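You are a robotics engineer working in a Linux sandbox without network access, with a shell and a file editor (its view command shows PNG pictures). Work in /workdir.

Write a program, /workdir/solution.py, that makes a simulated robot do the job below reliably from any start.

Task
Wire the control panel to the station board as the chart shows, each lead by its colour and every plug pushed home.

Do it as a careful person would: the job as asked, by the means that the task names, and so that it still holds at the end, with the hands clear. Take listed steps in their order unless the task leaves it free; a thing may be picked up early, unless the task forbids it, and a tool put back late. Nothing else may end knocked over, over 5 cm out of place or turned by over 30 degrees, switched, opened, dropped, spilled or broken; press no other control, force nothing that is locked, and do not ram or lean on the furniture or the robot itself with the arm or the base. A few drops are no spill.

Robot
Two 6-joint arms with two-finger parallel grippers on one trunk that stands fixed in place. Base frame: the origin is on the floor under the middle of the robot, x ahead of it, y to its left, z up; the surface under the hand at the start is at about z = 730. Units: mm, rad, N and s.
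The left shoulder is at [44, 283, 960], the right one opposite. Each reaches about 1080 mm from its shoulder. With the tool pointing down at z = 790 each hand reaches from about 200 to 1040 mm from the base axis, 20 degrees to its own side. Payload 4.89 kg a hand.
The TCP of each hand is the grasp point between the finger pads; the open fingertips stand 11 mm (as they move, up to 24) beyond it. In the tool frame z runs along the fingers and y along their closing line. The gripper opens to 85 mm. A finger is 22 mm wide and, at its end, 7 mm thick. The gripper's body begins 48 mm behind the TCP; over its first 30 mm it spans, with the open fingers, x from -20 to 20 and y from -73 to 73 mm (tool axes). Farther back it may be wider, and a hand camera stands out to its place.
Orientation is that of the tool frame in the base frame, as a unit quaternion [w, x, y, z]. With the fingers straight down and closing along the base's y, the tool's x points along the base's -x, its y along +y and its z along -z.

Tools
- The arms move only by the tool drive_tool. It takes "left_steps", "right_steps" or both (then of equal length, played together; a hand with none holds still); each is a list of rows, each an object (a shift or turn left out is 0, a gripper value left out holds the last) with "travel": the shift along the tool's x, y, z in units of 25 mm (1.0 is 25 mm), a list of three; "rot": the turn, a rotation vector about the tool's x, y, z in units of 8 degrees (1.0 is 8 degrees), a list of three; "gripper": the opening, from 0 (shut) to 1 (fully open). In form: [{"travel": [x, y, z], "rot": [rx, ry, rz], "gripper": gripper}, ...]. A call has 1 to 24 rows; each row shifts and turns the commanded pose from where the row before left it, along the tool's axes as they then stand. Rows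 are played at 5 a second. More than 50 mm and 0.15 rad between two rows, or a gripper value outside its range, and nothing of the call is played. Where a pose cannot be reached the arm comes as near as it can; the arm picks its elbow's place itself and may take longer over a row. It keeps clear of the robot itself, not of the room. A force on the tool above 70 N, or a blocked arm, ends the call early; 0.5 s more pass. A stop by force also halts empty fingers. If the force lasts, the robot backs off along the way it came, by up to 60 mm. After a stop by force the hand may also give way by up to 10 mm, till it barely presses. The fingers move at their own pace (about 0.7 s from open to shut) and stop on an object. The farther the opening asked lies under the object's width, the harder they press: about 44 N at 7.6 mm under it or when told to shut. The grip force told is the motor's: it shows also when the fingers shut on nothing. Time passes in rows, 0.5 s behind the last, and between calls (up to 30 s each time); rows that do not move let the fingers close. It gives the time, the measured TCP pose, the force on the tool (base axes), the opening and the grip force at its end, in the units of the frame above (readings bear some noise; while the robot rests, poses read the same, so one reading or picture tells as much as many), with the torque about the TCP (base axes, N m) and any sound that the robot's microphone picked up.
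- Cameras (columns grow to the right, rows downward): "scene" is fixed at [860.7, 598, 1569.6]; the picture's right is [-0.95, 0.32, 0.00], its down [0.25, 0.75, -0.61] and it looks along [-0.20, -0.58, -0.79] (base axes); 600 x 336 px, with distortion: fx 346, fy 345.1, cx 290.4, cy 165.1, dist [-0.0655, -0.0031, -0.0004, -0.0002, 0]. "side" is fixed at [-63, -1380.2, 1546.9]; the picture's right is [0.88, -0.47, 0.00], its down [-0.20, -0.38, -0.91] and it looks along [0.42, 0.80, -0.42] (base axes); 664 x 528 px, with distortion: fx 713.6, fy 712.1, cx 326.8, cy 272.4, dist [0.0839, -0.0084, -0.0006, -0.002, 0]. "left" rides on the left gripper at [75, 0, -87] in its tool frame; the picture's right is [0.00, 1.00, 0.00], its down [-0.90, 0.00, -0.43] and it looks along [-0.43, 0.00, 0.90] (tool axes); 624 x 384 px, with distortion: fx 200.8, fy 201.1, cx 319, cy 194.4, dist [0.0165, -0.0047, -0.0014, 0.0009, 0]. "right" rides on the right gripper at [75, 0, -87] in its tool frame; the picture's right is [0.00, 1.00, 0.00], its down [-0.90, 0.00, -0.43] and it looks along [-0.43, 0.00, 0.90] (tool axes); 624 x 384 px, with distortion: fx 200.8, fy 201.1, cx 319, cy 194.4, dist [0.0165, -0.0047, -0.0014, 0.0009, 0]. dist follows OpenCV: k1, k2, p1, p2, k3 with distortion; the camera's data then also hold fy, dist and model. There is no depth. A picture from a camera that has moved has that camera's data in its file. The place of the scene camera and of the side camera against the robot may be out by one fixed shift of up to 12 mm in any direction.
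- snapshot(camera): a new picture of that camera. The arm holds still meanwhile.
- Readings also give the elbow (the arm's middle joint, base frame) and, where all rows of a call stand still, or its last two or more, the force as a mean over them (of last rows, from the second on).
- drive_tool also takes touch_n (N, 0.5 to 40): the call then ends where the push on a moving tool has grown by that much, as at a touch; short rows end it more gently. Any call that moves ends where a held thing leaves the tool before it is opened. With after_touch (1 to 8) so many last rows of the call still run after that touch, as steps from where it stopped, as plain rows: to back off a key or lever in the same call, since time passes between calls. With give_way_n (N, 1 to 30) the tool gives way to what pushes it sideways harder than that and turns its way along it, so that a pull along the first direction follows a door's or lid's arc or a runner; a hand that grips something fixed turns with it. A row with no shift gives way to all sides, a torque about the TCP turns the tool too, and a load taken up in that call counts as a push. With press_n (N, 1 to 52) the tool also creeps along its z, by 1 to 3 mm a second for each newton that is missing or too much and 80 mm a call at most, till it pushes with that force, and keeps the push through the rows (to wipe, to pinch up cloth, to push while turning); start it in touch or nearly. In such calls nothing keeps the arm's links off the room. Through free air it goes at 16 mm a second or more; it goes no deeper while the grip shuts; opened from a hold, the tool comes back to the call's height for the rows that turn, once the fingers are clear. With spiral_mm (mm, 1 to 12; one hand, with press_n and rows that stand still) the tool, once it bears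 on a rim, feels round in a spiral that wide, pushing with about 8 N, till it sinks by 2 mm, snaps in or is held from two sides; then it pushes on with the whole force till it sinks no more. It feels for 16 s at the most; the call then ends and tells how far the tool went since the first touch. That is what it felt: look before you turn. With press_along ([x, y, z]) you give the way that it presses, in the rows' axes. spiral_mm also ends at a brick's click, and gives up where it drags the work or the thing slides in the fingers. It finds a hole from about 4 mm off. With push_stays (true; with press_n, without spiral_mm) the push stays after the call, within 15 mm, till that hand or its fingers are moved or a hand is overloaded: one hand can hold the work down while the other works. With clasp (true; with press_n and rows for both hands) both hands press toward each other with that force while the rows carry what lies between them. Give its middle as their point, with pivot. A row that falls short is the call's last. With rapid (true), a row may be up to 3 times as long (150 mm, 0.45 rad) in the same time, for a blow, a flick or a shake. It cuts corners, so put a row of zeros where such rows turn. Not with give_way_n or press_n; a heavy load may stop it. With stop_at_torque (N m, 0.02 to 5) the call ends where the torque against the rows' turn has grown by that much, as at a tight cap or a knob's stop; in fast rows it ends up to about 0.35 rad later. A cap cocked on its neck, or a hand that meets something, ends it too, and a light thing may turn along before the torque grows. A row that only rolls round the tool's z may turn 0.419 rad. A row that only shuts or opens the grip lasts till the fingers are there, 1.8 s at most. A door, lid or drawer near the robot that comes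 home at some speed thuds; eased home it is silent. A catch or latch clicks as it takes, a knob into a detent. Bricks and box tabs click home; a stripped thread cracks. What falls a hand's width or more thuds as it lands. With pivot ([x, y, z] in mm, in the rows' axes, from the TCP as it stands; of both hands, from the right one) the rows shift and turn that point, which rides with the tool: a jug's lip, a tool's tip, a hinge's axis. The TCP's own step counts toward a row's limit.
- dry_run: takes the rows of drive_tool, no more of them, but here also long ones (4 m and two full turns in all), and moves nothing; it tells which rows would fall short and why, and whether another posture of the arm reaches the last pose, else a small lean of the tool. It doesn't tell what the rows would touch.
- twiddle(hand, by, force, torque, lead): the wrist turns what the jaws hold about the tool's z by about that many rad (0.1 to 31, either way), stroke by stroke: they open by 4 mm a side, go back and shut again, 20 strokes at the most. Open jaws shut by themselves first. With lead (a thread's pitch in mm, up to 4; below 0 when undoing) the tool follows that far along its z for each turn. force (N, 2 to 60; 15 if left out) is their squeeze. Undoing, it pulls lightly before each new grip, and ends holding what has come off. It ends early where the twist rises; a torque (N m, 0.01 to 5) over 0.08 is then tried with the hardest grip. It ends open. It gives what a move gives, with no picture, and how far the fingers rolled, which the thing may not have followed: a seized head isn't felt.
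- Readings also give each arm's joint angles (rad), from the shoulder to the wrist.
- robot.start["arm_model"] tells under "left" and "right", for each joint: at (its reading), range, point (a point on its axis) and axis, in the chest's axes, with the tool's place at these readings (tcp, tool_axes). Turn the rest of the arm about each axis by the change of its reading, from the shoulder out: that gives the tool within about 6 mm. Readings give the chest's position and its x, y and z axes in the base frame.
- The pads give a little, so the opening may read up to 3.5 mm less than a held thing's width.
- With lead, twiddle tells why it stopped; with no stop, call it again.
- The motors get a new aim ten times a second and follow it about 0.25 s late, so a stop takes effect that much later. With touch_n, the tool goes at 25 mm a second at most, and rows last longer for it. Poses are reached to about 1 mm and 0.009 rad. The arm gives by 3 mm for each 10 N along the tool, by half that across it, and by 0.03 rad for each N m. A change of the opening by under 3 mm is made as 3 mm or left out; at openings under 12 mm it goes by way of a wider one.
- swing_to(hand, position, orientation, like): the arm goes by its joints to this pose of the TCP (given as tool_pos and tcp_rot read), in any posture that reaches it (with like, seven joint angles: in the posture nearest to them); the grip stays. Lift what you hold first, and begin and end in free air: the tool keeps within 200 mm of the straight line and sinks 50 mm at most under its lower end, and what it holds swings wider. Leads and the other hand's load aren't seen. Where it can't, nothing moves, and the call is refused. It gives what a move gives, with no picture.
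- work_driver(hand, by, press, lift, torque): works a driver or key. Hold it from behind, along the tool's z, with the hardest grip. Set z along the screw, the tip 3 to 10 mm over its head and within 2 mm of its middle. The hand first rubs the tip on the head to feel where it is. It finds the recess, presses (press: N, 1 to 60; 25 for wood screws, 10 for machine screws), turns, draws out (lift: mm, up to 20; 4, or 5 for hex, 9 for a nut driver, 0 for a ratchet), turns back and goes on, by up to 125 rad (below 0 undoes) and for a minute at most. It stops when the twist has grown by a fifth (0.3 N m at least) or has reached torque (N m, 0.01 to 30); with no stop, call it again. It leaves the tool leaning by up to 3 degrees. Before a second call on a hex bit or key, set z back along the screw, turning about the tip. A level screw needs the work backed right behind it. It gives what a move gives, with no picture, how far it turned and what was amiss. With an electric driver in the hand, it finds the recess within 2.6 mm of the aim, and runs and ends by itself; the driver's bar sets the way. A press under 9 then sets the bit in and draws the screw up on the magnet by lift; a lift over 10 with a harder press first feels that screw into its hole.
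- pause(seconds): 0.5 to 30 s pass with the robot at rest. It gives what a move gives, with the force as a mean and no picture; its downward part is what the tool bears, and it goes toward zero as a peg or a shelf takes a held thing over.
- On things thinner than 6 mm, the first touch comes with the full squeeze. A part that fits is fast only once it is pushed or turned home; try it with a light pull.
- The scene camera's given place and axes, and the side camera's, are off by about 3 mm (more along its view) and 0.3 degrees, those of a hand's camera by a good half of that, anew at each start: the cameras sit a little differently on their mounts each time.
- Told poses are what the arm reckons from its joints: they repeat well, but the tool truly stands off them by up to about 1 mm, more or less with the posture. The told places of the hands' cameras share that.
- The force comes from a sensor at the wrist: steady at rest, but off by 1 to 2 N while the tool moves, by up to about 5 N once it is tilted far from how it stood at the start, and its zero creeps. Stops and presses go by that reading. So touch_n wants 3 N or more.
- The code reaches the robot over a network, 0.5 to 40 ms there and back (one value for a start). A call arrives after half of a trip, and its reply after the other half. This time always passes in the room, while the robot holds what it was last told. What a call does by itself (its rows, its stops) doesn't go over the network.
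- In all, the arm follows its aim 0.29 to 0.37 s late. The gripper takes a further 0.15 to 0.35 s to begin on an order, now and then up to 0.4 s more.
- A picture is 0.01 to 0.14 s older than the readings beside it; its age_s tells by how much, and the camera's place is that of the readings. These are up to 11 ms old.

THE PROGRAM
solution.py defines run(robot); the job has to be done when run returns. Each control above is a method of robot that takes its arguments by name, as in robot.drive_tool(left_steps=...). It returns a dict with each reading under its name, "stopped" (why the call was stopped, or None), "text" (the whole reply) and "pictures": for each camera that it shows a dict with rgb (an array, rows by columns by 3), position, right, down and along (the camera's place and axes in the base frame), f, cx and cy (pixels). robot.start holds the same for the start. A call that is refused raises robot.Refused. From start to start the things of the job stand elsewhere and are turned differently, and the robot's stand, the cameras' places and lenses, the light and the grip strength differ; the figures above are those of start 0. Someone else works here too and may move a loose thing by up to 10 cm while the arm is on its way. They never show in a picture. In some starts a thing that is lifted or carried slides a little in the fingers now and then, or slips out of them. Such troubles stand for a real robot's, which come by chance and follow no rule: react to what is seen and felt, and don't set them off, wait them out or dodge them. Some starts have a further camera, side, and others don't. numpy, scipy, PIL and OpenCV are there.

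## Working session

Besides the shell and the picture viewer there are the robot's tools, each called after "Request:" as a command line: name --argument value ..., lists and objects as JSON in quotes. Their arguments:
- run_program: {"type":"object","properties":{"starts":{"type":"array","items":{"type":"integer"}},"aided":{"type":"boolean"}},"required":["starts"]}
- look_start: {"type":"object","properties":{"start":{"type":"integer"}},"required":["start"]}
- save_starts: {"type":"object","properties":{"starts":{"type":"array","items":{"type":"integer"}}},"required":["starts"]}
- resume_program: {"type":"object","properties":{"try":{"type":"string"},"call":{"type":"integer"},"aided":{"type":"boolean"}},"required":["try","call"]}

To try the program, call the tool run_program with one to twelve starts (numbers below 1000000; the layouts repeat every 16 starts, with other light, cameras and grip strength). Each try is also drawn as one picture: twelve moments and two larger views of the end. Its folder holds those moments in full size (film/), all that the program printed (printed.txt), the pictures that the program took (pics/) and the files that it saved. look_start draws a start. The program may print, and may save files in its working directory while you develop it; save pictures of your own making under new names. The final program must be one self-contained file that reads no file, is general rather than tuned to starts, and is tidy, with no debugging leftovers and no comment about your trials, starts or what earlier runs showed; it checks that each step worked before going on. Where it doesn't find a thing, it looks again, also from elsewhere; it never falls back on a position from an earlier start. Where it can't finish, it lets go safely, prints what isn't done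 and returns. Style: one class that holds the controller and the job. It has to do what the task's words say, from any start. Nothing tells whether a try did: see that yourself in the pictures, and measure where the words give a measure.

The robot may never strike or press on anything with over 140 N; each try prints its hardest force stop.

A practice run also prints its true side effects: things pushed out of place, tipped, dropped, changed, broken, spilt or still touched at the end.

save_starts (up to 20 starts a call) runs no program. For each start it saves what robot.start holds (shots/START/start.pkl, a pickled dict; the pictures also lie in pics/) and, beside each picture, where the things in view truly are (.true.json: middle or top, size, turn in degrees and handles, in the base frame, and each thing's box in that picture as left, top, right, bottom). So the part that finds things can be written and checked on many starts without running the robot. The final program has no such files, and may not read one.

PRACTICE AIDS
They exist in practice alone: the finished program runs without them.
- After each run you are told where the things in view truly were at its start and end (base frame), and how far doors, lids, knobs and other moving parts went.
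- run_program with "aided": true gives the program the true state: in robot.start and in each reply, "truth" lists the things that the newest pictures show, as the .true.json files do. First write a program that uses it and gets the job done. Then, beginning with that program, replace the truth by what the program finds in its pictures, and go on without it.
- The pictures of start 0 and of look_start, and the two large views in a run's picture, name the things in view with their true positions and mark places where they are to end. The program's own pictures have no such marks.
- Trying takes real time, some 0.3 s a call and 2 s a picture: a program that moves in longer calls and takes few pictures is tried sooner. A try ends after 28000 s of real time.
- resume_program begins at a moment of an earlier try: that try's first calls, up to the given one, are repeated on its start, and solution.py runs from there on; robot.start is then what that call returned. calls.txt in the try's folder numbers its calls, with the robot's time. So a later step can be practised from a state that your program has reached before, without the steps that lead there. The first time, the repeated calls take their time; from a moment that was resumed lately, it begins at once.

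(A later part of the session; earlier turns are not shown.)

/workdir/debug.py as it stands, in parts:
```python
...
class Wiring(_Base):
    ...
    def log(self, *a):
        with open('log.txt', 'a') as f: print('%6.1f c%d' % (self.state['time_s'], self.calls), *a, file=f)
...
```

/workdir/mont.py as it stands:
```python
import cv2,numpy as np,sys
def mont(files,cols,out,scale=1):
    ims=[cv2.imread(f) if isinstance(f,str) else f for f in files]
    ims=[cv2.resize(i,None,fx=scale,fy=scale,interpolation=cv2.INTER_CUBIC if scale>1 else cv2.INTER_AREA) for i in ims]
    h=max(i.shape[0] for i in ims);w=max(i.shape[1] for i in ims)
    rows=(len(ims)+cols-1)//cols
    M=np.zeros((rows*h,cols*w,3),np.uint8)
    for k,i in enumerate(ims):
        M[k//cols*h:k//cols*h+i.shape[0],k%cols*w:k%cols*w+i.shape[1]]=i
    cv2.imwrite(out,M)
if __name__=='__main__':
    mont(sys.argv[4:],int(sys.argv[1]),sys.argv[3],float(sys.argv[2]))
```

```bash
                cost += (ramp((other.place - socket.place) @ outward, 45, 0)
                         * ramp((box.foot - other.place) @ box.normal, 260, 60) * 1.5)
        return cost

    # ------------------------------------------------------------ one plug

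    def socket_pose(self, socket, lean, held):
        """The pose in which a plug, held with its middle at held in the tool's axes, is home."""
        box = socket.box
        pose = make_pose(socket.place - box.normal * PLUG_LENGTH / 2, box.yaw, 0.0, lean)
        return shifted(pose, (np.median(box.offsets, 0) if box.offsets else 0) - axes_of(pose) @ held)

    def lean_for(self, hand, socket):
        """The least lean with which a hand reaches a socket, or None."""
        leans = np.radians([0, 6, 10, 14, 18, 22, 26])
        return next((lean for lean in leans if self.reaches(hand, self.socket_pose(socket, lean, [-4, 0, 20]))), None)

    def plan_grip(self, hand, plug, lean):
        """The best way to take a lying plug clear of what is around it, or None."""
        scene = plug.scene
        blocks = self.fixtures() + [plug_block(other.place, other.yaw) for other in scene.plugs if other is not plug]
        cords = scene.points[scene.others[plug.lead] > 0.5] - plug.place
        along, across = cords @ heading(plug.yaw), np.abs(cords @ heading(plug.yaw + np.pi / 2))
        yaw = self.within_turn(hand, make_pose(plug.place, plug.yaw, 0.0, lean))[3]
        options = []
        for roll, opening, gap, shift in product(np.radians([0, 6, -6, 12, -12, 17, -17, 22, -22]), (30, 25, 21),
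                                                 (2.0, 5.0), (-4, -9)):
            pose = make_pose(plug.place + heading(plug.yaw) * shift, yaw, roll, lean)
            axes = axes_of(pose)
            depth = (PLUG_WIDTH / 2 - gap - 11 * abs(axes[2, 0]) - (opening / 2 + 7) * abs(axes[2, 1])) / -axes[2, 2]
            pose = shifted(pose, axes[:, 2] * (depth - FINGERTIP))
            rise = PLUG_WIDTH / 2 * (np.cos(roll) + abs(np.sin(roll)) - 1)
            room = clearance(pose[:3] + hand_outline(opening) @ axes.T, blocks)
            if depth + rise < -1 or room < 2 or not self.reaches(hand, pose):
                continue
            level = np.abs(along - shift) < 13
            over = np.sum(level & (across < PLUG_WIDTH / 2 - 2)) * scene.step ** 2
            beside = np.sum(level & (across < opening / 2 + 3)) * scene.step ** 2
            cost = (abs(roll) * 4 + (30 - opening) * 0.08 + (-4 - shift) * 0.15 + 0.5 * max(3 - depth - rise, 0)
                    + 0.6 * max(5 - room, 0) + 6 * ramp(over, 8, 30) + (gap < 4) * 2.5 * ramp(beside, 4, 20))
            options.append(SimpleNamespace(cost=cost, pose=pose, opening=opening,
                                           held=axes.T @ (plug.place + UP * rise - pose[:3]) * [1, 0, 1]))
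        return min(options, key=lambda grip: grip.cost, default=None)

    def look_closely(self, hand, plug, lean):
        """Hover over a plug and find it again from there, or None."""
        for _ in range(3):
            above = np.r_[(plug.place + heading(plug.yaw) * 10)[:2], self.table_z[hand] + HOVER]
            if not self.travel(hand, self.within_turn(hand, make_pose(above, plug.yaw, 0.0, lean)), 30):
                return None
            found = [other for other in self.scan(hand, 0.8, reach=(-95, 45, 75)).plugs if other.lead == plug.lead]
            if not found:
                return None
            earlier, plug = plug, min(found, key=lambda other: np.linalg.norm(other.place - plug.place) + 60 * other.misfit)
            if np.linalg.norm(plug.place - earlier.place) < 15 and abs(wrap(plug.yaw - earlier.yaw)) < 0.4:
                return plug
        return None

    def holds_plug(self, hand):
        return abs(self.width(hand) - PLUG_WIDTH) < 1.6

    def take(self, hand, grip):
        """Come down over a plug and grip it; tells whether the fingers hold it and nothing else."""
        if self.move(hand, shifted(grip.pose, UP * 22), opening=grip.opening):
            self.move(hand, grip.pose, step=5.0, touch_n=7.0)
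            if self.measured(hand)[2] < grip.pose[2] + 3.5:
                self.set_opening(hand, 0)
                if self.holds_plug(hand):
                    grip.held += axes_of(grip.pose).T @ (grip.pose - self.measured(hand))[:3] * [1, 0, 1]
                    return True
        self.let_go(hand, grip.opening)
        return False

    def let_go(self, hand, opening=26):
        if self.width(hand) < opening - 3:
            self.set_opening(hand, opening)
        self.move(hand, shifted(self.aim[hand], UP * max(self.table_z[hand] + HOVER - self.aim[hand][2], 0)))

    def way_across(self, start, end, box, height):
        """Poses from over one pose to over another, at a height, keeping off the boxes' fronts."""
        start, end = [shifted(pose, UP * (height - pose[2])) for pose in (start, end)]
        clear = [shifted(pose, -box.normal * max(55 + (pose[:3] - box.foot) @ box.normal, 0)) for pose in (start, end)]
        return [start, *clear, end]

    def insert(self, hand, socket, grip):
        """Carry the held plug to its socket and push it home; tells whether it snapped in."""
        box = socket.box
        home = self.socket_pose(socket, grip.pose[5], grip.held)
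        ready = shifted(home, -box.normal * (PIN + STANDOFF))
        if not self.move(hand, *self.way_across(self.aim[hand], ready, box, ready[2] + 20), ready, step=25.0):
            return False
        if not self.holds_plug(hand):
            return False
        snapped = self.press(hand, box.normal, PRESS, spiral_mm=6.0)
        if not snapped and (self.aim[hand] - home)[:3] @ box.normal > -PIN / 2:
            snapped = self.press(hand, box.normal, HARD_PRESS)
        if not snapped:
            self.move(hand, shifted(self.aim[hand], -box.normal * (PIN + STANDOFF)), step=5.0)
            return False
        known = np.median(box.offsets, 0) if box.offsets else 0
        box.offsets.append(known + self.aim[hand][:3] + axes_of(self.aim[hand]) @ grip.held
                           - home[:3] - axes_of(home) @ grip.held)
        return True

    def put_back(self, hand, grip):
        """Lay a held plug down near where it was taken."""
        if self.width(hand) > 3:
            box = self.boxes[hand]
            spot = make_pose(grip.pose[:3], grip.pose[3], 0.0, grip.pose[5])
            way = self.way_across(self.aim[hand], spot, box, self.table_z[hand] + FINGERTIP + 46)[:-1]
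            if self.move(hand, *way, step=25.0):
                self.move(hand, shifted(way[-1], -UP * 43), step=5.0, touch_n=6.0)
        self.let_go(hand)

    def wire_plug(self, plug):
        """Try once to get a loose plug into its socket."""
        socket = plug.socket
        hand = socket.hand
        lean = self.lean_for(hand, socket)
        plug = self.look_closely(hand, plug, lean)
        grip = plug and self.plan_grip(hand, plug, lean)
        if grip and self.take(hand, grip):
            socket.home = self.insert(hand, socket, grip)
            if socket.home:
                self.let_go(hand)
            else:
                self.put_back(hand, grip)
        socket.failures += not socket.home

    # ------------------------------------------------------------ the whole job

    def wire(self):
        for _ in range(ROUNDS):
            if not self.open_sockets():
                return
            for hand in HANDS:
                self.travel(hand, self.lookout(hand), FULL_OPENING)
            loose = self.loose_plugs([self.scan(hand, 1.5) for hand in HANDS])
            loose = [plug for plug in loose if plug.socket.failures < 3]
            if not loose:
                return
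            self.wire_plug(min(loose, key=lambda plug: self.urgency(plug, loose)))

    def describe(self, socket):
        hue = self.hues[socket.lead]
        colour = 'black' if hue is None else COLOUR_NAMES[min(COLOUR_NAMES, key=lambda known: hue_gap(known, hue))]
        return f'the {colour} lead is not home in the {socket.box.name}'

    def run(self):
        try:
            self.survey()
            self.wire()
        except (Unfinished, self.robot.Refused) as reason:
            print('Stopped:', reason)
        for hand in HANDS:
            self.let_go(hand)
            if self.edges:
                self.travel(hand, self.lookout(hand))
        for socket in self.open_sockets():
            print('Not done:', self.describe(socket))


def run(robot):
    Wiring(robot).run()
EOF
cat > debug.py <<'EOF'


# ======================= DEBUG (development only)
import pickle as _pk
_Base = Wiring
def _r(x, n=1): return np.round(np.asarray(x, float), n).tolist()
def _nm(self, lead):
    h = self.hues[lead]
    return 'black' if h is None else COLOUR_NAMES[min(COLOUR_NAMES, key=lambda k: hue_gap(k, h))]
class Wiring(_Base):
    n = 0; calls = 0
    def log(self, *a):
        with open('log.txt', 'a') as f: print('%6.1f c%d' % (self.state['time_s'], self.calls), *a, file=f)
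    def drive(self, hand, rows, **o):
        ok = super().drive(hand, rows, **o)
        self.calls += (len(rows) + 23) // 24
        extra = [l for l in self.state['text'].split('\n') if not l.startswith(('left_', 'right_', 'chest', 'time', 'left joints', 'right joints'))]
        p = self.measured(hand)
        self.log('  ', hand[0], len(rows), list(o), _r(p[:3]), _r(np.degrees(p[3:]), 0), 'F', self.state[hand + '_force'], 'w', self.width(hand), extra or '')
        return ok
    def look(self, hand):
        v = super().look(hand); self.calls += 1; self.n += 1
        d = dict(vars(v)); d['rgb'] = v.rgb.astype(np.uint8)
        _pk.dump(dict(view=d, hand=hand, aim=self.aim[hand], meas=self.measured(hand), table_z=dict(self.table_z), boxes=self.boxes, edges=self.edges, hues=self.hues, sockets=self.sockets, column=self.column), open('v%03d.pkl' % self.n, 'wb'))
        self.log('look', self.n, hand)
        return v
    def survey(self):
        super().survey()
        self.log('SURVEY table', self.table_z, self.edges, _r([h or -1 for h in self.hues]))
        for b in self.boxes.values(): self.log(b.name, _r(b.foot), _r(np.degrees(b.yaw), 2), b.width, _r(b.places[0]), _r(b.places[-1]))
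        self.log([(_nm(self, s.lead), s.box.name, _r(s.place[1], 0)) for s in self.sockets])
    def loose_plugs(self, scenes):
        l = super().loose_plugs(scenes)
        self.log('LOOSE %d/%d' % (len(l), len(self.open_sockets())), ' '.join('%s%s(%d,%d,%d,%.2f)' % (_nm(self, p.lead)[:3], p.socket.hand[0].upper(), *p.place[:2], np.degrees(p.yaw), p.misfit) for p in l))
        return l
    def plan_grip(self, hand, plug, lean):
        g = super().plan_grip(hand, plug, lean)
        self.log('GRIP', _r(plug.place), _r(np.degrees(plug.yaw)), _r(plug.misfit, 2), g and (_r(g.cost, 2), _r(g.pose[:3]), _r(np.degrees(g.pose[3:])), g.opening, _r(g.held)))
        return g
    def press(self, hand, d, f, **o):
        if DEBUG_INHAND and o: self.look(hand)
        t = self.state['time_s']; r = super().press(hand, d, f, **o)
        self.log('PRESS', f, r, _r(self.state['time_s'] - t))
        return r
    def wire_plug(self, plug):
        s = plug.socket; self.log('WIRE', _nm(self, plug.lead), s.box.name)
        super().wire_plug(plug)
        self.log('RESULT', _nm(self, plug.lead), s.box.name, s.home, _r(s.box.offsets[-1]) if s.home else '')
    def run(self):
        super().run()
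        print('home', sum(s.home for s in self.sockets), 'fails', sum(s.failures for s in self.sockets), 't', self.state['time_s'], 'sounds', [s[7:] for s in self.sounds if s != 'heard: snap'])
DEBUG_INHAND = True
EOF
cat > build.sh <<'EOF'
#!/bin/sh
cd /workdir && cat main.py debug.py > solution.py && python -c "import solution"
EOF
chmod +x build.sh && ./build.sh && cat > e8.py <<'EOF'
from main import *
import ds
from ds import DS,pk,view
for d in DS:
    v=view(d,'ov'); P=find_box(v,730,is_panel); B=find_box(v,730,is_wood); fx,py,_=pk(d,'truth')
    rows=read_chart(view(d,'chart'),P); o=[]
    for n,b in(('pan_lo',P),('brd_lo',B)):
        w=view(d,n); px=spot_sockets(w,b)
        S=np.array([least_squares(lambda q:project(w,b.foot+b.left*q[0]+UP*q[1])-p,[0,30]).x for p in px]); S=b.foot+np.outer(S[:,0],b.left)+np.outer(S[:,1],UP)
        L=read_labels(w,b,S,n=='pan_lo')
        m=match_writing([r.word if n=='pan_lo' else r.letter for r in rows],[L],(64,16) if n=='pan_lo' else (16,16))
        o+=[np.round(S[:,1]-py),m[0],round(m[1],2)]
    print(d[-2:],*o,list(vars(find_table(v,P)).values()) and '')
EOF
python e8.py
```

```text
16 [ -30.  -76. -124. -172. -220.] [0 1 2 3 4] 1.22 [-338. -393. -449. -505. -561.] [1 0 3 4 2] 0.54 
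17 [ -25.  -76. -125. -173. -219.] [0 1 2 3 4] 0.77 [-341. -395. -450. -505. -560.] [1 0 3 4 2] 0.43 
18 [ -30.  -77. -124. -171. -218.] [0 1 2 3 4] 1.08 [-341. -396. -451. -506. -561.] [1 0 3 4 2] 0.54 
19 [ -31.  -78. -126. -174. -223.] [0 1 2 3 4] 1.04 [-338. -394. -452. -509. -568.] [1 0 3 4 2] 0.53 
20 [ -31.  -77. -123. -169. -216.] [0 1 2 3 4] 1.02 [-343. -396. -449. -502. -555.] [1 0 3 4 2] 0.51 
21 [ -32.  -80. -127. -174. -220.] [0 1 2 3 4] 0.99 [-342. -396. -450. -504. -558.] [1 0 3 4 2] 0.42 
22 [ -30.  -78. -125. -173. -220.] [0 1 2 3 4] 1.02 [-340. -394. -448. -502. -556.] [1 0 3 4 2] 0.47 
23 [ -29.  -77. -125. -173. -222.] [0 1 2 3 4] 1.02 [-339. -394. -449. -504. -559.] [1 0 3 4 2] 0.58 
24 [ -27.  -75. -123. -172. -219.] [0 1 2 3 4] 0.78 [-338. -393. -449. -504. -559.] [1 0 3 4 2] 0.54 
25 [ -31.  -78. -124. -171. -218.] [0 1 2 3 4] 1.15 [-344. -397. -450. -503. -556.] [1 0 3 4 2] 0.52 
27 [ -29.  -78. -125. -172. -218.] [0 1 2 3 4] 0.83 [-337. -393. -450. -508. -565.] [1 0 3 4 2] 0.37 
29 [ -31.  -78. -126. -174. -222.] [0 1 2 3 4] 0.93 [-335. -391. -447. -503. -559.] [1 0 3 4 2] 0.6 
```

Request:
run_program --starts '[32,34,35]'

```text
start 32: the program ran to its end; ended at 404 s after 237 calls; force stops 1, the hardest at 70 N; side effects: none; picture: runs/009_start32/film.png
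truly, at the start (base frame, mm): red lead middle [698.0, 92.0, 733.0]; red plug middle [653.0, 388.0, 737.0], turned -57.0 degrees; red plug middle [728.0, -202.0, 737.0], turned -23.0 degrees; black lead middle [518.0, -40.0, 733.0]; black plug middle [500.0, 260.0, 737.0], turned -33.0 degrees; black plug middle [533.0, -341.0, 737.0], turned -124.0 degrees; blue lead middle [702.0, 12.0, 733.0]; blue plug middle [693.0, 310.0, 737.0], turned -78.0 degrees; blue plug middle [713.0, -287.0, 737.0], turned -67.0 degrees; green lead middle [629.0, -73.0, 733.0]; green plug middle [670.0, 224.0, 737.0], turned -50.0 degrees; green plug middle [602.0, -372.0, 737.0], turned -86.0 degrees; yellow lead middle [658.0, 16.0, 733.0]; yellow plug middle [622.0, 311.0, 737.0], turned 36.0 degrees; yellow plug middle [651.0, -285.0, 737.0], turned -179.0 degrees
truly, at the end (base frame, mm): red lead middle [670.0, 64.0, 736.0]; red plug middle [739.0, 294.0, 759.0], turned -67.0 degrees; red plug middle [726.0, -226.0, 737.0], turned -174.0 degrees; black lead middle [595.0, 111.0, 743.0]; black plug middle [742.0, 247.0, 761.0], turned 177.0 degrees; black plug middle [742.0, -15.0, 760.0], turned -11.0 degrees; blue lead middle [642.0, -13.0, 740.0]; blue plug middle [742.0, 200.0, 759.0], turned 6.0 degrees; blue plug middle [741.0, -180.0, 760.0], turned 86.0 degrees; green lead middle [615.0, -46.0, 739.0]; green plug middle [742.0, 153.0, 760.0], turned 91.0 degrees; green plug middle [737.0, -235.0, 758.0], turned 162.0 degrees; yellow lead middle [599.0, -38.0, 742.0]; yellow plug middle [742.0, 106.0, 760.0], turned 74.0 degrees; yellow plug middle [742.0, -125.0, 760.0], turned -105.0 degrees
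Not done: the red lead is not home in the panel
Not done: the red lead is not home in the board
Not done: the green lead is not home in the board
home 7 fails 10 t 404.2 sounds []

start 34: the program ran to its end; ended at 489 s after 247 calls; force stops 0; side effects: none; picture: runs/009_start34/film.png
truly, at the start (base frame, mm): red lead middle [689.0, 172.0, 733.0]; red plug middle [672.0, 473.0, 737.0], turned -166.0 degrees; red plug middle [703.0, -128.0, 737.0], turned -17.0 degrees; black lead middle [622.0, 46.0, 733.0]; black plug middle [617.0, 347.0, 737.0], turned -35.0 degrees; black plug middle [625.0, -255.0, 737.0], turned -127.0 degrees; blue lead middle [805.0, 122.0, 733.0]; blue plug middle [806.0, 424.0, 737.0], turned -132.0 degrees; blue plug middle [802.0, -179.0, 737.0], turned -92.0 degrees; green lead middle [687.0, 103.0, 734.0]; green plug middle [757.0, 391.0, 737.0], turned 78.0 degrees; green plug middle [674.0, -197.0, 737.0], turned 97.0 degrees; yellow lead middle [738.0, 144.0, 733.0]; yellow plug middle [736.0, 445.0, 737.0], turned 84.0 degrees; yellow plug middle [737.0, -158.0, 737.0], turned 93.0 degrees
truly, at the end (base frame, mm): red lead middle [694.0, 244.0, 739.0]; red plug middle [684.0, 535.0, 737.0], turned -9.0 degrees; red plug middle [842.0, 30.0, 760.0], turned 116.0 degrees; black lead middle [695.0, 208.0, 742.0]; black plug middle [842.0, 347.0, 760.0], turned -12.0 degrees; black plug middle [842.0, 85.0, 760.0], turned 110.0 degrees; blue lead middle [719.0, 98.0, 740.0]; blue plug middle [842.0, 300.0, 760.0], turned 75.0 degrees; blue plug middle [842.0, -80.0, 760.0], turned 101.0 degrees; green lead middle [716.0, 96.0, 740.0]; green plug middle [744.0, 381.0, 737.0], turned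 123.0 degrees; green plug middle [842.0, -135.0, 760.0], turned 125.0 degrees; yellow lead middle [699.0, 82.0, 741.0]; yellow plug middle [842.0, 206.0, 760.0], turned -174.0 degrees; yellow plug middle [842.0, -25.0, 760.0], turned 93.0 degrees
Not done: the red lead is not home in the panel
Not done: the green lead is not home in the panel
home 8 fails 6 t 489.1 sounds []

start 35: the program ran to its end; ended at 575 s after 263 calls; force stops 0; side effects: none; picture: runs/009_start35/film.png
truly, at the start (base frame, mm): red lead middle [645.0, 223.0, 733.0]; red plug middle [631.0, 524.0, 737.0], turned -58.0 degrees; red plug middle [656.0, -78.0, 737.0], turned -53.0 degrees; black lead middle [558.0, 116.0, 733.0]; black plug middle [564.0, 417.0, 737.0], turned -37.0 degrees; black plug middle [551.0, -185.0, 737.0], turned -129.0 degrees; blue lead middle [758.0, 115.0, 733.0]; blue plug middle [755.0, 416.0, 737.0], turned -131.0 degrees; blue plug middle [759.0, -186.0, 737.0], turned -91.0 degrees; green lead middle [587.0, 181.0, 733.0]; green plug middle [585.0, 482.0, 737.0], turned -36.0 degrees; green plug middle [586.0, -120.0, 737.0], turned -127.0 degrees; yellow lead middle [712.0, 219.0, 733.0]; yellow plug middle [714.0, 520.0, 737.0], turned -38.0 degrees; yellow plug middle [707.0, -82.0, 737.0], turned -113.0 degrees
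truly, at the end (base frame, mm): red lead middle [661.0, 254.0, 741.0]; red plug middle [792.0, 444.0, 760.0], turned -115.0 degrees; red plug middle [792.0, 80.0, 760.0], turned 98.0 degrees; black lead middle [616.0, 196.0, 738.0]; black plug middle [792.0, 397.0, 760.0], turned -21.0 degrees; black plug middle [552.0, -91.0, 737.0], turned -166.0 degrees; blue lead middle [713.0, 108.0, 736.0]; blue plug middle [792.0, 350.0, 760.0], turned -74.0 degrees; blue plug middle [749.0, -187.0, 737.0], turned 180.0 degrees; green lead middle [673.0, 125.0, 743.0]; green plug middle [792.0, 303.0, 760.0], turned 47.0 degrees; green plug middle [792.0, -85.0, 760.0], turned 91.0 degrees; yellow lead middle [661.0, 177.0, 740.0]; yellow plug middle [792.0, 256.0, 760.0], turned 72.0 degrees; yellow plug middle [792.0, 25.0, 761.0], turned 46.0 degrees
Not done: the black lead is not home in the board
Not done: the blue lead is not home in the board
home 8 fails 7 t 574.8 sounds []
```

```bash
cd /workdir
for s in 32 34 35; do echo == $s; grep -E "SURVEY|panel \[|board \[|WIRE|PRESS|RESULT|GRIP" runs/009_start$s/log.txt | grep -v WIRE | cut -c1-170 | sed 's/np.float64//g' | awk '{$2="";print}' | paste -sd' ' | sed 's/ \([0-9.]* \+GRIP\)/\n\1/g' | cut -c1-260; done
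```

```text
== 32
39.9  SURVEY table {'left': (730.0), 'right': (729.8)} namespace(front=(-287.0), left=(251.0), right=(-619.0)) [4.2 39.9  panel [758.6, 198.0, 729.9] 0.11 247.0 [758.4, 293.5, 760.5] [758.7, 105.2, 760.5] 39.9  board [756.0, -144.0, 729.9] -0.02 342.0 [756.0, 
48.9  GRIP [728.7, -202.9, 736.8] -95.2 0.0 (2.6, [721.9, -198.2, 760.3], [-95.2, 17.0, 0.0], 21, [-4.0, 0.0, 23.0]) 57.9  RESULT red board False
67.1  GRIP [651.6, -285.2, 736.8] -91.7 0.0 (0.0, [651.7, -281.2, 756.3], [-91.7, 0.0, 0.0], 30, [-4.0, 0.0, 19.5]) 94.8  PRESS 27.0 False 18.0 97.0  PRESS 36.0 True 2.2 100.2  RESULT yellow board True [0.9, -1.2, -0.4]
108.8  GRIP [615.0, 335.7, 737.0] 108.8 0.0 (0.0, [616.3, 331.9, 756.5], [108.8, 0.0, 0.0], 30, [-4.0, 0.0, 19.5]) 124.7  PRESS 27.0 True 5.2 127.2  RESULT yellow panel True [-1.4, 0.7, 0.0]
135.0  GRIP [669.9, 209.0, 737.0] 84.5 0.0 (0.5, [669.5, 205.0, 759.5], [84.5, 0.0, 0.0], 30, [-4.0, 0.0, 22.5]) 144.2  RESULT green panel False
154.7  GRIP [714.2, -288.9, 736.8] -82.9 0.0 (1.47, [708.7, -285.6, 760.3], [-82.9, 12.0, 0.0], 30, [-4.0, 0.0, 22.8]) 169.4  PRESS 27.0 True 5.5 171.7  RESULT blue board True [-0.8, -0.6, 2.8]
179.5  GRIP [694.2, 317.7, 737.0] 94.5 0.01 (0.0, [694.6, 313.7, 756.5], [94.5, 0.0, 0.0], 30, [-4.0, -0.0, 19.5]) 194.2  PRESS 27.0 True 4.6 196.4  RESULT blue panel True [-1.0, 0.6, 0.3]
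203.8  GRIP [533.8, -340.9, 736.8] -88.0 0.03 (0.0, [533.7, -336.9, 756.3], [-88.0, 0.0, 0.0], 30, [-4.0, 0.0, 19.5]) 218.4  PRESS 27.0 True 4.7 220.6  RESULT black board True [-1.1, -0.8, 1.0]
228.8  GRIP [654.2, 390.2, 737.0] 99.9 0.01 (0.0, [654.9, 386.3, 756.5], [99.9, 0.0, 0.0], 30, [-4.0, 0.0, 19.5]) 252.0  PRESS 27.0 False 13.7 254.3  PRESS 36.0 False 2.3 259.6  RESULT red panel False
266.1  GRIP [504.2, 273.3, 737.0] 72.6 0.03 (0.0, [503.0, 269.5, 756.5], [72.6, 0.0, 0.0], 30, [-4.0, -0.0, 19.5]) 279.7  PRESS 27.0 True 4.9 282.0  RESULT black panel True [-1.7, 0.5, 0.5]
289.0  GRIP [603.1, -368.8, 736.8] -92.0 0.01 (0.0, [603.2, -364.8, 756.3], [-92.0, 0.0, 0.0], 30, [-4.0, 0.0, 19.5]) 305.7  PRESS 27.0 False 7.5 307.9  PRESS 36.0 False 2.2 313.2  RESULT green board False
319.9  GRIP [678.2, 211.6, 737.0] 80.1 0.17 (6.5, [677.5, 207.7, 759.5], [80.1, 0.0, 0.0], 30, [-4.0, 0.0, 22.5]) 338.0  PRESS 27.0 True 9.0 340.3  RESULT green panel True [-0.7, 0.6, -2.3]
345.9  GRIP [745.2, 293.8, 737.0] 0.6 0.03 (0.42, [741.2, 296.0, 758.7], [0.6, -6.0, 0.0], 30, [-4.0, -0.0, 21.1]) 349.7  RESULT red panel False
356.6  GRIP [726.9, -223.4, 736.8] -75.6 0.02 (2.58, [718.7, -221.3, 760.9], [-75.6, 17.0, 0.0], 25, [-4.0, 0.0, 23.6]) 361.0  RESULT red board False
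368.9  GRIP [726.7, -222.5, 736.8] -75.6 0.02 (2.58, [718.6, -220.5, 760.9], [-75.6, 17.0, 0.0], 25, [-4.0, 0.0, 23.6]) 373.4  RESULT red board False
380.1  GRIP [740.3, -234.2, 736.8] -1.5 0.07 None 380.1  RESULT green board False
386.5  GRIP [740.5, -234.1, 736.8] -0.8 0.07 None 386.5  RESULT green board False
392.8  GRIP [745.2, 294.0, 737.0] 0.3 0.04 (0.33, [741.2, 294.0, 756.5], [0.3, 0.0, 0.0], 30, [-4.0, -0.0, 19.5]) 396.5  RESULT red panel False
== 34
41.6  SURVEY table {'left': (729.7), 'right': (730.6)} namespace(front=(-290.0), left=(251.0), right=(-625.0)) [3.2 41.6  panel [855.1, 296.3, 730.2] -0.08 245.0 [855.2, 392.6, 759.2] [855.0, 204.7, 759.2] 41.6  board [853.2, -47.8, 730.2] 0.22 341.0 [852.7, 8
50.5  GRIP [807.6, 423.0, 736.7] 90.0 0.0 (0.55, [805.3, 419.0, 758.4], [90.0, -6.0, 0.0], 30, [-4.0, -0.0, 21.1]) 64.8  PRESS 27.0 True 4.4 67.1  RESULT blue panel True [-0.0, 1.0, 1.0]
74.3  GRIP [757.7, 390.1, 736.7] 61.7 0.01 (0.5, [755.8, 386.6, 759.2], [61.7, 0.0, 0.0], 30, [-4.0, -0.0, 22.5]) 93.2  PRESS 27.0 False 9.7 95.5  PRESS 36.0 False 2.3 102.8  RESULT green panel False
111.9  GRIP [799.4, -203.5, 737.6] -95.8 0.0 (0.42, [797.6, -199.3, 759.3], [-95.8, 6.0, 0.0], 30, [-4.0, 0.0, 21.1]) 126.2  PRESS 27.0 True 4.5 128.5  RESULT blue board True [1.9, 2.8, 1.6]
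136.4  GRIP [735.2, -156.8, 737.6] -90.4 0.0 (0.4, [735.2, -150.6, 758.1], [-90.4, 0.0, 6.0], 25, [-4.0, -0.0, 21.0]) 152.9  PRESS 27.0 True 6.6 155.3  RESULT yellow board True [1.6, 2.5, 0.3]
163.1  GRIP [701.0, -126.3, 737.6] -82.7 0.0 (0.0, [700.0, -118.6, 758.6], [-82.7, 0.0, 10.0], 30, [-3.9, 0.0, 22.1]) 177.6  PRESS 27.0 True 5.1 179.9  RESULT red board True [1.8, 2.5, 0.8]
188.0  GRIP [735.3, 461.5, 736.7] 93.3 0.0 (0.0, [735.5, 457.5, 756.2], [93.3, 0.0, 0.0], 30, [-4.0, 0.0, 19.5]) 203.2  PRESS 27.0 True 5.0 206.0  RESULT yellow panel True [0.1, 0.7, 1.7]
213.3  GRIP [674.9, -192.3, 737.6] -78.6 0.01 (0.0, [674.1, -188.4, 757.1], [-78.6, 0.0, 0.0], 30, [-4.0, 0.0, 19.5]) 227.8  PRESS 27.0 True 5.3 230.1  RESULT green board True [2.9, 3.1, 1.2]
237.5  GRIP [623.5, -253.5, 737.6] -90.4 0.01 (0.66, [623.6, -242.4, 759.3], [-90.4, 0.0, 18.0], 30, [-3.8, 0.0, 24.1]) 252.1  PRESS 27.0 True 4.8 254.4  RESULT black board True [1.2, 2.3, 1.3]
262.0  GRIP [623.6, 417.1, 736.7] 78.2 0.08 (0.0, [622.8, 413.2, 756.2], [78.2, 0.0, 0.0], 30, [-4.0, -0.0, 19.5]) 276.1  PRESS 27.0 True 4.9 278.9  RESULT black panel True [-0.4, 0.8, 1.7]
286.5  GRIP [666.8, 512.6, 736.7] 103.9 0.01 (0.0, [667.7, 508.7, 756.2], [103.9, 0.0, 0.0], 30, [-4.0, -0.0, 19.5]) 310.5  PRESS 27.0 False 14.1 312.7  PRESS 36.0 False 2.2 321.2  RESULT red panel False
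330.0  GRIP [761.7, 364.7, 736.7] 74.3 0.12 (0.5, [760.6, 360.8, 759.2], [74.3, 0.0, 0.0], 30, [-4.0, 0.0, 22.5]) 351.8  PRESS 27.0 False 13.3 354.0  PRESS 36.0 False 2.2 361.7  RESULT green panel False
370.1  GRIP [668.6, 520.5, 736.7] 88.9 0.0 (0.0, [668.5, 516.5, 756.2], [88.9, 0.0, 0.0], 30, [-4.0, 0.0, 19.5]) 387.1  PRESS 27.0 False 7.6 389.3  PRESS 36.0 False 2.2 397.4  RESULT red panel False
405.8  GRIP [748.8, 372.9, 736.7] 76.6 0.0 (0.0, [747.8, 369.0, 756.2], [76.6, 0.0, 0.0], 30, [-4.0, 0.0, 19.5]) 428.1  PRESS 27.0 False 13.5 430.4  PRESS 36.0 False 2.3 438.0  RESULT green panel False
446.3  GRIP [672.3, 527.1, 736.7] 83.7 0.01 (0.0, [671.9, 523.1, 756.2], [83.7, 0.0, 0.0], 30, [-4.0, -0.0, 19.5]) 469.4  PRESS 27.0 False 13.3 471.7  PRESS 36.0 False 2.3 479.6  RESULT red panel False
== 35
43.5  SURVEY table {'left': (730.0), 'right': (729.8)} namespace(front=(-290.0), left=(254.0), right=(-622.0)) [3.4 43.5  panel [806.2, 352.0, 729.9] 0.03 247.0 [806.2, 446.3, 759.9] [806.3, 257.8, 759.9] 43.5  board [806.5, 8.0, 729.9] -0.14 336.0 [806.8, 135
52.5  GRIP [752.6, 417.3, 737.0] 90.4 0.01 (0.4, [752.6, 413.3, 756.5], [90.4, 0.0, 0.0], 25, [-4.0, 0.0, 19.5]) 66.9  PRESS 27.0 True 4.2 69.8  RESULT blue panel True [-0.1, -2.1, 0.7]
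77.8  GRIP [708.7, -82.0, 736.8] -91.0 0.0 (0.0, [708.8, -78.0, 756.3], [-91.0, 0.0, 0.0], 30, [-4.0, -0.0, 19.5]) 101.9  PRESS 27.0 False 13.8 104.2  PRESS 36.0 False 2.3 115.5  RESULT yellow board False
125.2  GRIP [657.6, -77.5, 736.8] -88.0 0.01 (0.0, [657.4, -71.4, 757.3], [-88.0, 0.0, 6.0], 30, [-4.0, -0.0, 21.0]) 148.2  PRESS 27.0 True 12.9 150.6  RESULT red board True [-1.8, -0.7, 2.1]
159.1  GRIP [759.7, -187.0, 736.8] -89.6 0.01 (0.0, [759.7, -183.0, 756.3], [-89.6, 0.0, 0.0], 30, [-4.0, 0.0, 19.5]) 176.9  PRESS 27.0 False 8.1 179.2  PRESS 36.0 False 2.3 187.4  RESULT blue board False
197.1  GRIP [710.8, 516.8, 737.0] 85.7 0.0 (0.0, [710.5, 512.8, 756.5], [85.7, 0.0, 0.0], 30, [-4.0, -0.0, 19.5]) 224.8  PRESS 27.0 False 18.2 227.1  PRESS 36.0 True 2.3 230.4  RESULT yellow panel True [0.2, -1.8, 0.6]
238.8  GRIP [582.2, 482.7, 737.0] 90.4 0.0 (0.5, [582.3, 478.7, 759.5], [90.4, 0.0, 0.0], 30, [-4.0, 0.0, 22.5]) 253.7  PRESS 27.0 True 5.1 256.1  RESULT green panel True [-0.5, -2.0, 1.0]
264.3  GRIP [627.9, 549.3, 737.0] 92.5 0.0 (0.0, [628.0, 545.3, 756.5], [92.5, 0.0, 0.0], 30, [-4.0, 0.0, 19.5]) 279.0  PRESS 27.0 True 5.0 281.4  RESULT red panel True [-0.0, -2.5, 1.1]
289.2  GRIP [552.2, -183.8, 736.8] -92.4 0.03 (1.06, [552.7, -172.8, 758.5], [-92.4, 0.0, 18.0], 25, [-3.8, -0.0, 24.1]) 303.6  PRESS 27.0 False 4.4 305.9  PRESS 36.0 False 2.3 314.6  RESULT black board False
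323.6  GRIP [546.4, 403.8, 737.0] 69.8 0.09 (0.0, [545.0, 400.1, 756.5], [69.8, 0.0, 0.0], 30, [-4.0, 0.0, 19.5]) 337.4  PRESS 27.0 True 4.8 339.8  RESULT black panel True [-1.2, -2.3, 0.8]
348.0  GRIP [588.4, -158.5, 736.8] -97.2 0.02 (0.0, [588.9, -154.6, 756.3], [-97.2, 0.0, 0.0], 30, [-4.0, -0.0, 19.5]) 376.1  PRESS 27.0 False 18.1 378.4  PRESS 36.0 True 2.3 381.9  RESULT green board True [-1.5, -1.2, 1.7]
389.6  GRIP [709.5, -120.7, 736.8] -91.7 0.0 (0.0, [709.6, -116.7, 756.3], [-91.7, 0.0, 0.0], 30, [-4.0, -0.0, 19.5]) 410.6  PRESS 27.0 True 11.1 413.0  RESULT yellow board True [-2.1, -1.3, 2.2]
420.4  GRIP [754.2, -189.2, 736.8] -80.6 0.01 (0.06, [753.6, -185.3, 756.3], [-80.6, 0.0, 0.0], 30, [-4.0, -0.0, 19.5]) 429.8  RESULT blue board False
437.8  GRIP [550.6, -89.3, 736.8] -92.8 0.01 (0.66, [551.1, -78.2, 758.5], [-92.8, 0.0, 18.0], 30, [-3.8, -0.0, 24.1]) 465.7  PRESS 27.0 False 17.9 477.5  RESULT black board False
486.2  GRIP [759.7, -185.3, 736.8] -77.4 0.0 (0.42, [756.6, -181.8, 758.5], [-77.4, 6.0, 0.0], 30, [-4.0, 0.0, 21.1]) 503.4  PRESS 27.0 False 8.2 505.8  PRESS 36.0 False 2.4 516.4  RESULT blue board False
525.0  GRIP [552.4, -89.4, 736.8] -93.9 0.01 (0.66, [553.1, -78.3, 758.5], [-93.9, 0.0, 18.0], 30, [-3.8, 0.0, 24.1]) 553.5  PRESS 27.0 False 18.0 564.6  RESULT black board False
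```

View /workdir/runs/009_start32/film.png

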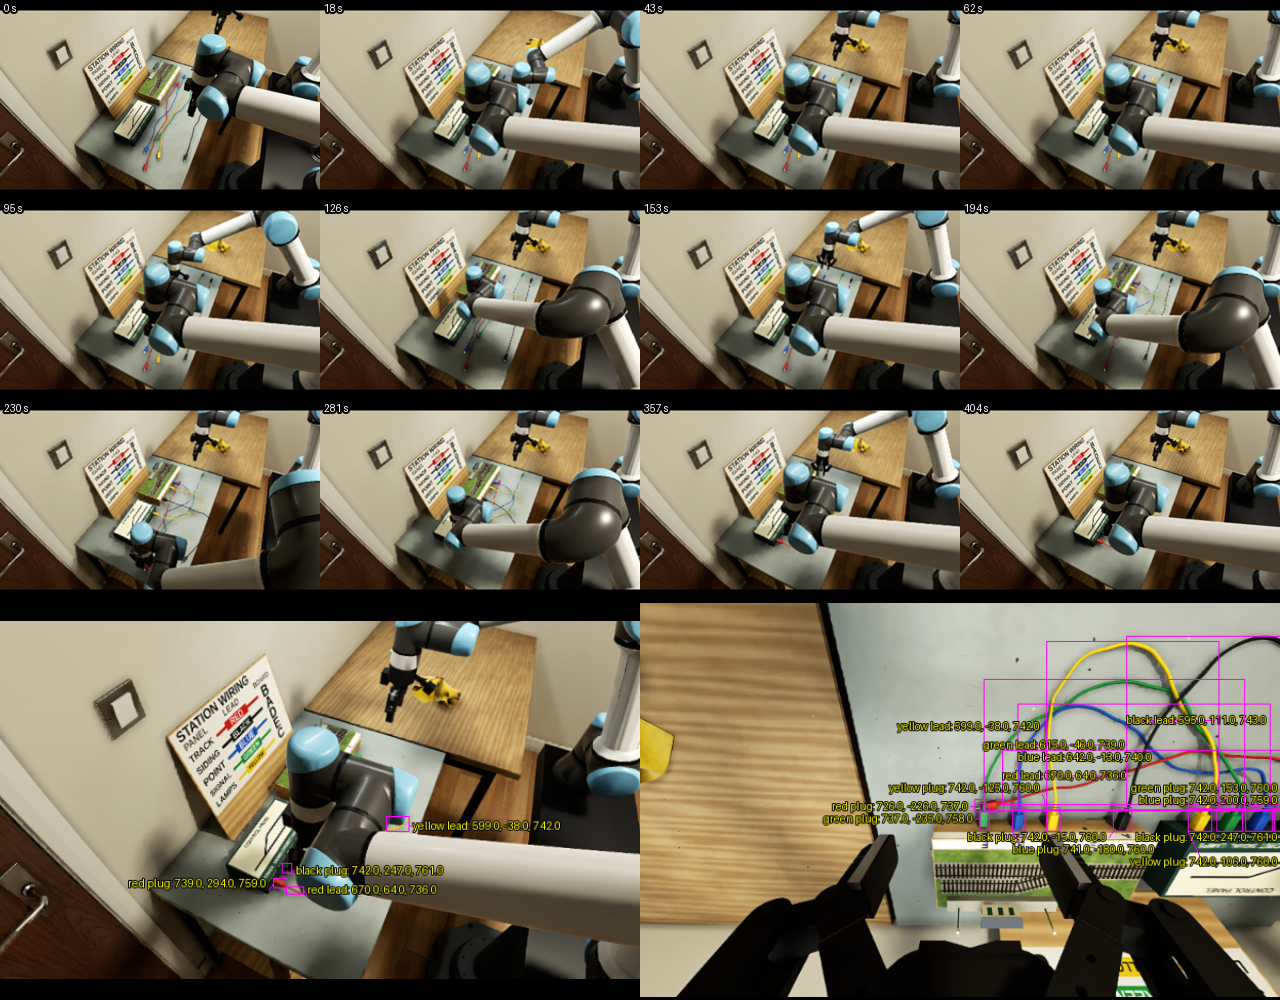

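```bash
cd /workdir && cat > rv.py <<'EOF'
import pickle,re,sys,glob,numpy as np,cv2
from types import SimpleNamespace as NS
from mont import mont
def load(d,n):
    r=pickle.load(open(f'{d}/v{int(n):03d}.pkl','rb')); v=NS(**r['view']); v.rgb=v.rgb.astype(np.float32); r['view']=v; return NS(**r)
def img(v,g=.7): return (255*(v.rgb[::-1,::-1,::-1]/255.)**g).astype(np.uint8).copy()
def log(d): return open(f'{d}/log.txt').read().split('\n')
if __name__=='__main__':
    d=sys.argv[1]; ims=[]
    for n in sys.argv[4:]:
        im=img(load(d,n).view); cv2.putText(im,n,(5,20),0,.7,(255,0,255),2); ims.append(im)
    mont(ims,int(sys.argv[2]),'v/a.png',float(sys.argv[3]))
EOF
cat > inhand.py <<'EOF'
from rv import *
ims=[]
for d in sys.argv[1:]:
    L=log(d)
    for i,l in enumerate(L):
        if 'spiral_mm' in l:
            n=re.search(r'look (\d+)',L[i-1]).group(1); ok='True' in L[i+1]
            im=img(load(d,n).view,.55)[130:270,265:345]; im=cv2.resize(im,None,fx=2,fy=2,interpolation=cv2.INTER_CUBIC)
            cv2.putText(im,d[-2:]+':'+n+' '+L[i+1].split()[-1],(2,275),0,.55,(0,255,0) if ok else (0,0,255),2); ims.append(im)
mont(ims,12,'v/a.png')
EOF
python inhand.py runs/009_start3[245]; grep -h -B3 -A3 "PRESS 27.0 False" runs/009_start34/log.txt | cut -c1-330 | sed -n '1,23p'
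```

```text
  83.5 c49    l 15 [] [821.4, 252.4, 783.3] [-0.0, 0.0, 0.0] F [0.5, 0.5, 0.7] w 14.0 
  83.5 c50 look 16 left
  93.2 c51    l 2 ['press_n', 'press_along', 'spiral_mm'] [835.9, 252.2, 785.7] [0.0, 0.0, -6.0] F [-2.4, 0.9, 2.5] w 14.0 ['the left tool went since the first touch: [5.3, -0.2, 2.9]', 'stopped in row 2 (left hand): it sank and bears again, or is held from two sides; the commanded pose is now the measured one']
  93.2 c51 PRESS 27.0 False 9.7
  95.5 c52    l 8 ['press_n', 'press_along'] [836.9, 252.0, 786.0] [0.0, 0.0, -8.0] F [-35.0, 3.2, 9.7] w 14.0 
  95.5 c52 PRESS 36.0 False 2.3
  97.2 c53    l 5 [] [835.7, 252.3, 785.1] [0.0, 0.0, -6.0] F [10.5, -1.4, -1.3] w 14.0 
--
 296.4 c164    l 21 [] [821.9, 393.0, 778.3] [-0.0, -0.0, 0.0] F [0.1, 0.0, -0.6] w 14.0 
 296.4 c165 look 48 left
 310.5 c166    l 2 ['press_n', 'press_along', 'spiral_mm'] [836.4, 393.5, 781.0] [1.0, -1.0, -8.0] F [-2.0, 0.0, 2.3] w 14.0 ['the left tool went since the first touch: [6.1, 0.1, 3.3]', 'stopped in row 2 (left hand): it sank and bears again, or is held from two sides; the commanded pose is now the measured one']
 310.5 c166 PRESS 27.0 False 14.1
 312.7 c167    l 8 ['press_n', 'press_along'] [837.3, 393.5, 781.3] [1.0, -1.0, -10.0] F [-37.3, 1.4, 9.7] w 14.0 
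 312.7 c167 PRESS 36.0 False 2.2
 314.4 c168    l 5 [] [836.5, 393.7, 780.6] [1.0, -1.0, -7.0] F [14.1, -1.6, -1.5] w 14.0 
--
 338.5 c181    l 17 [] [823.4, 253.2, 782.7] [0.0, -0.0, -0.0] F [0.2, -0.2, 0.0] w 14.0 
 338.5 c182 look 52 left
 351.8 c183    l 2 ['press_n', 'press_along', 'spiral_mm'] [838.5, 252.7, 784.5] [-1.0, 1.0, -9.0] F [-1.9, -0.3, 0.8] w 14.0 ['the left tool went since the first touch: [7.0, 0.1, 2.9]', 'stopped in row 2 (left hand): it sank and bears again, or is held from two sides; the commanded pose is now the measured one']
 351.8 c183 PRESS 27.0 False 13.3
 354.0 c184    l 8 ['press_n', 'press_along'] [839.5, 252.6, 784.3] [-1.0, 1.0, -11.0] F [-36.4, 3.2, 9.4] w 14.0 
 354.0 c184 PRESS 36.0 False 2.2
 355.7 c185    l 5 [] [838.4, 252.6, 783.5] [-1.0, 1.0, -8.0] F [15.2, -0.6, -3.8] w 14.0 
```

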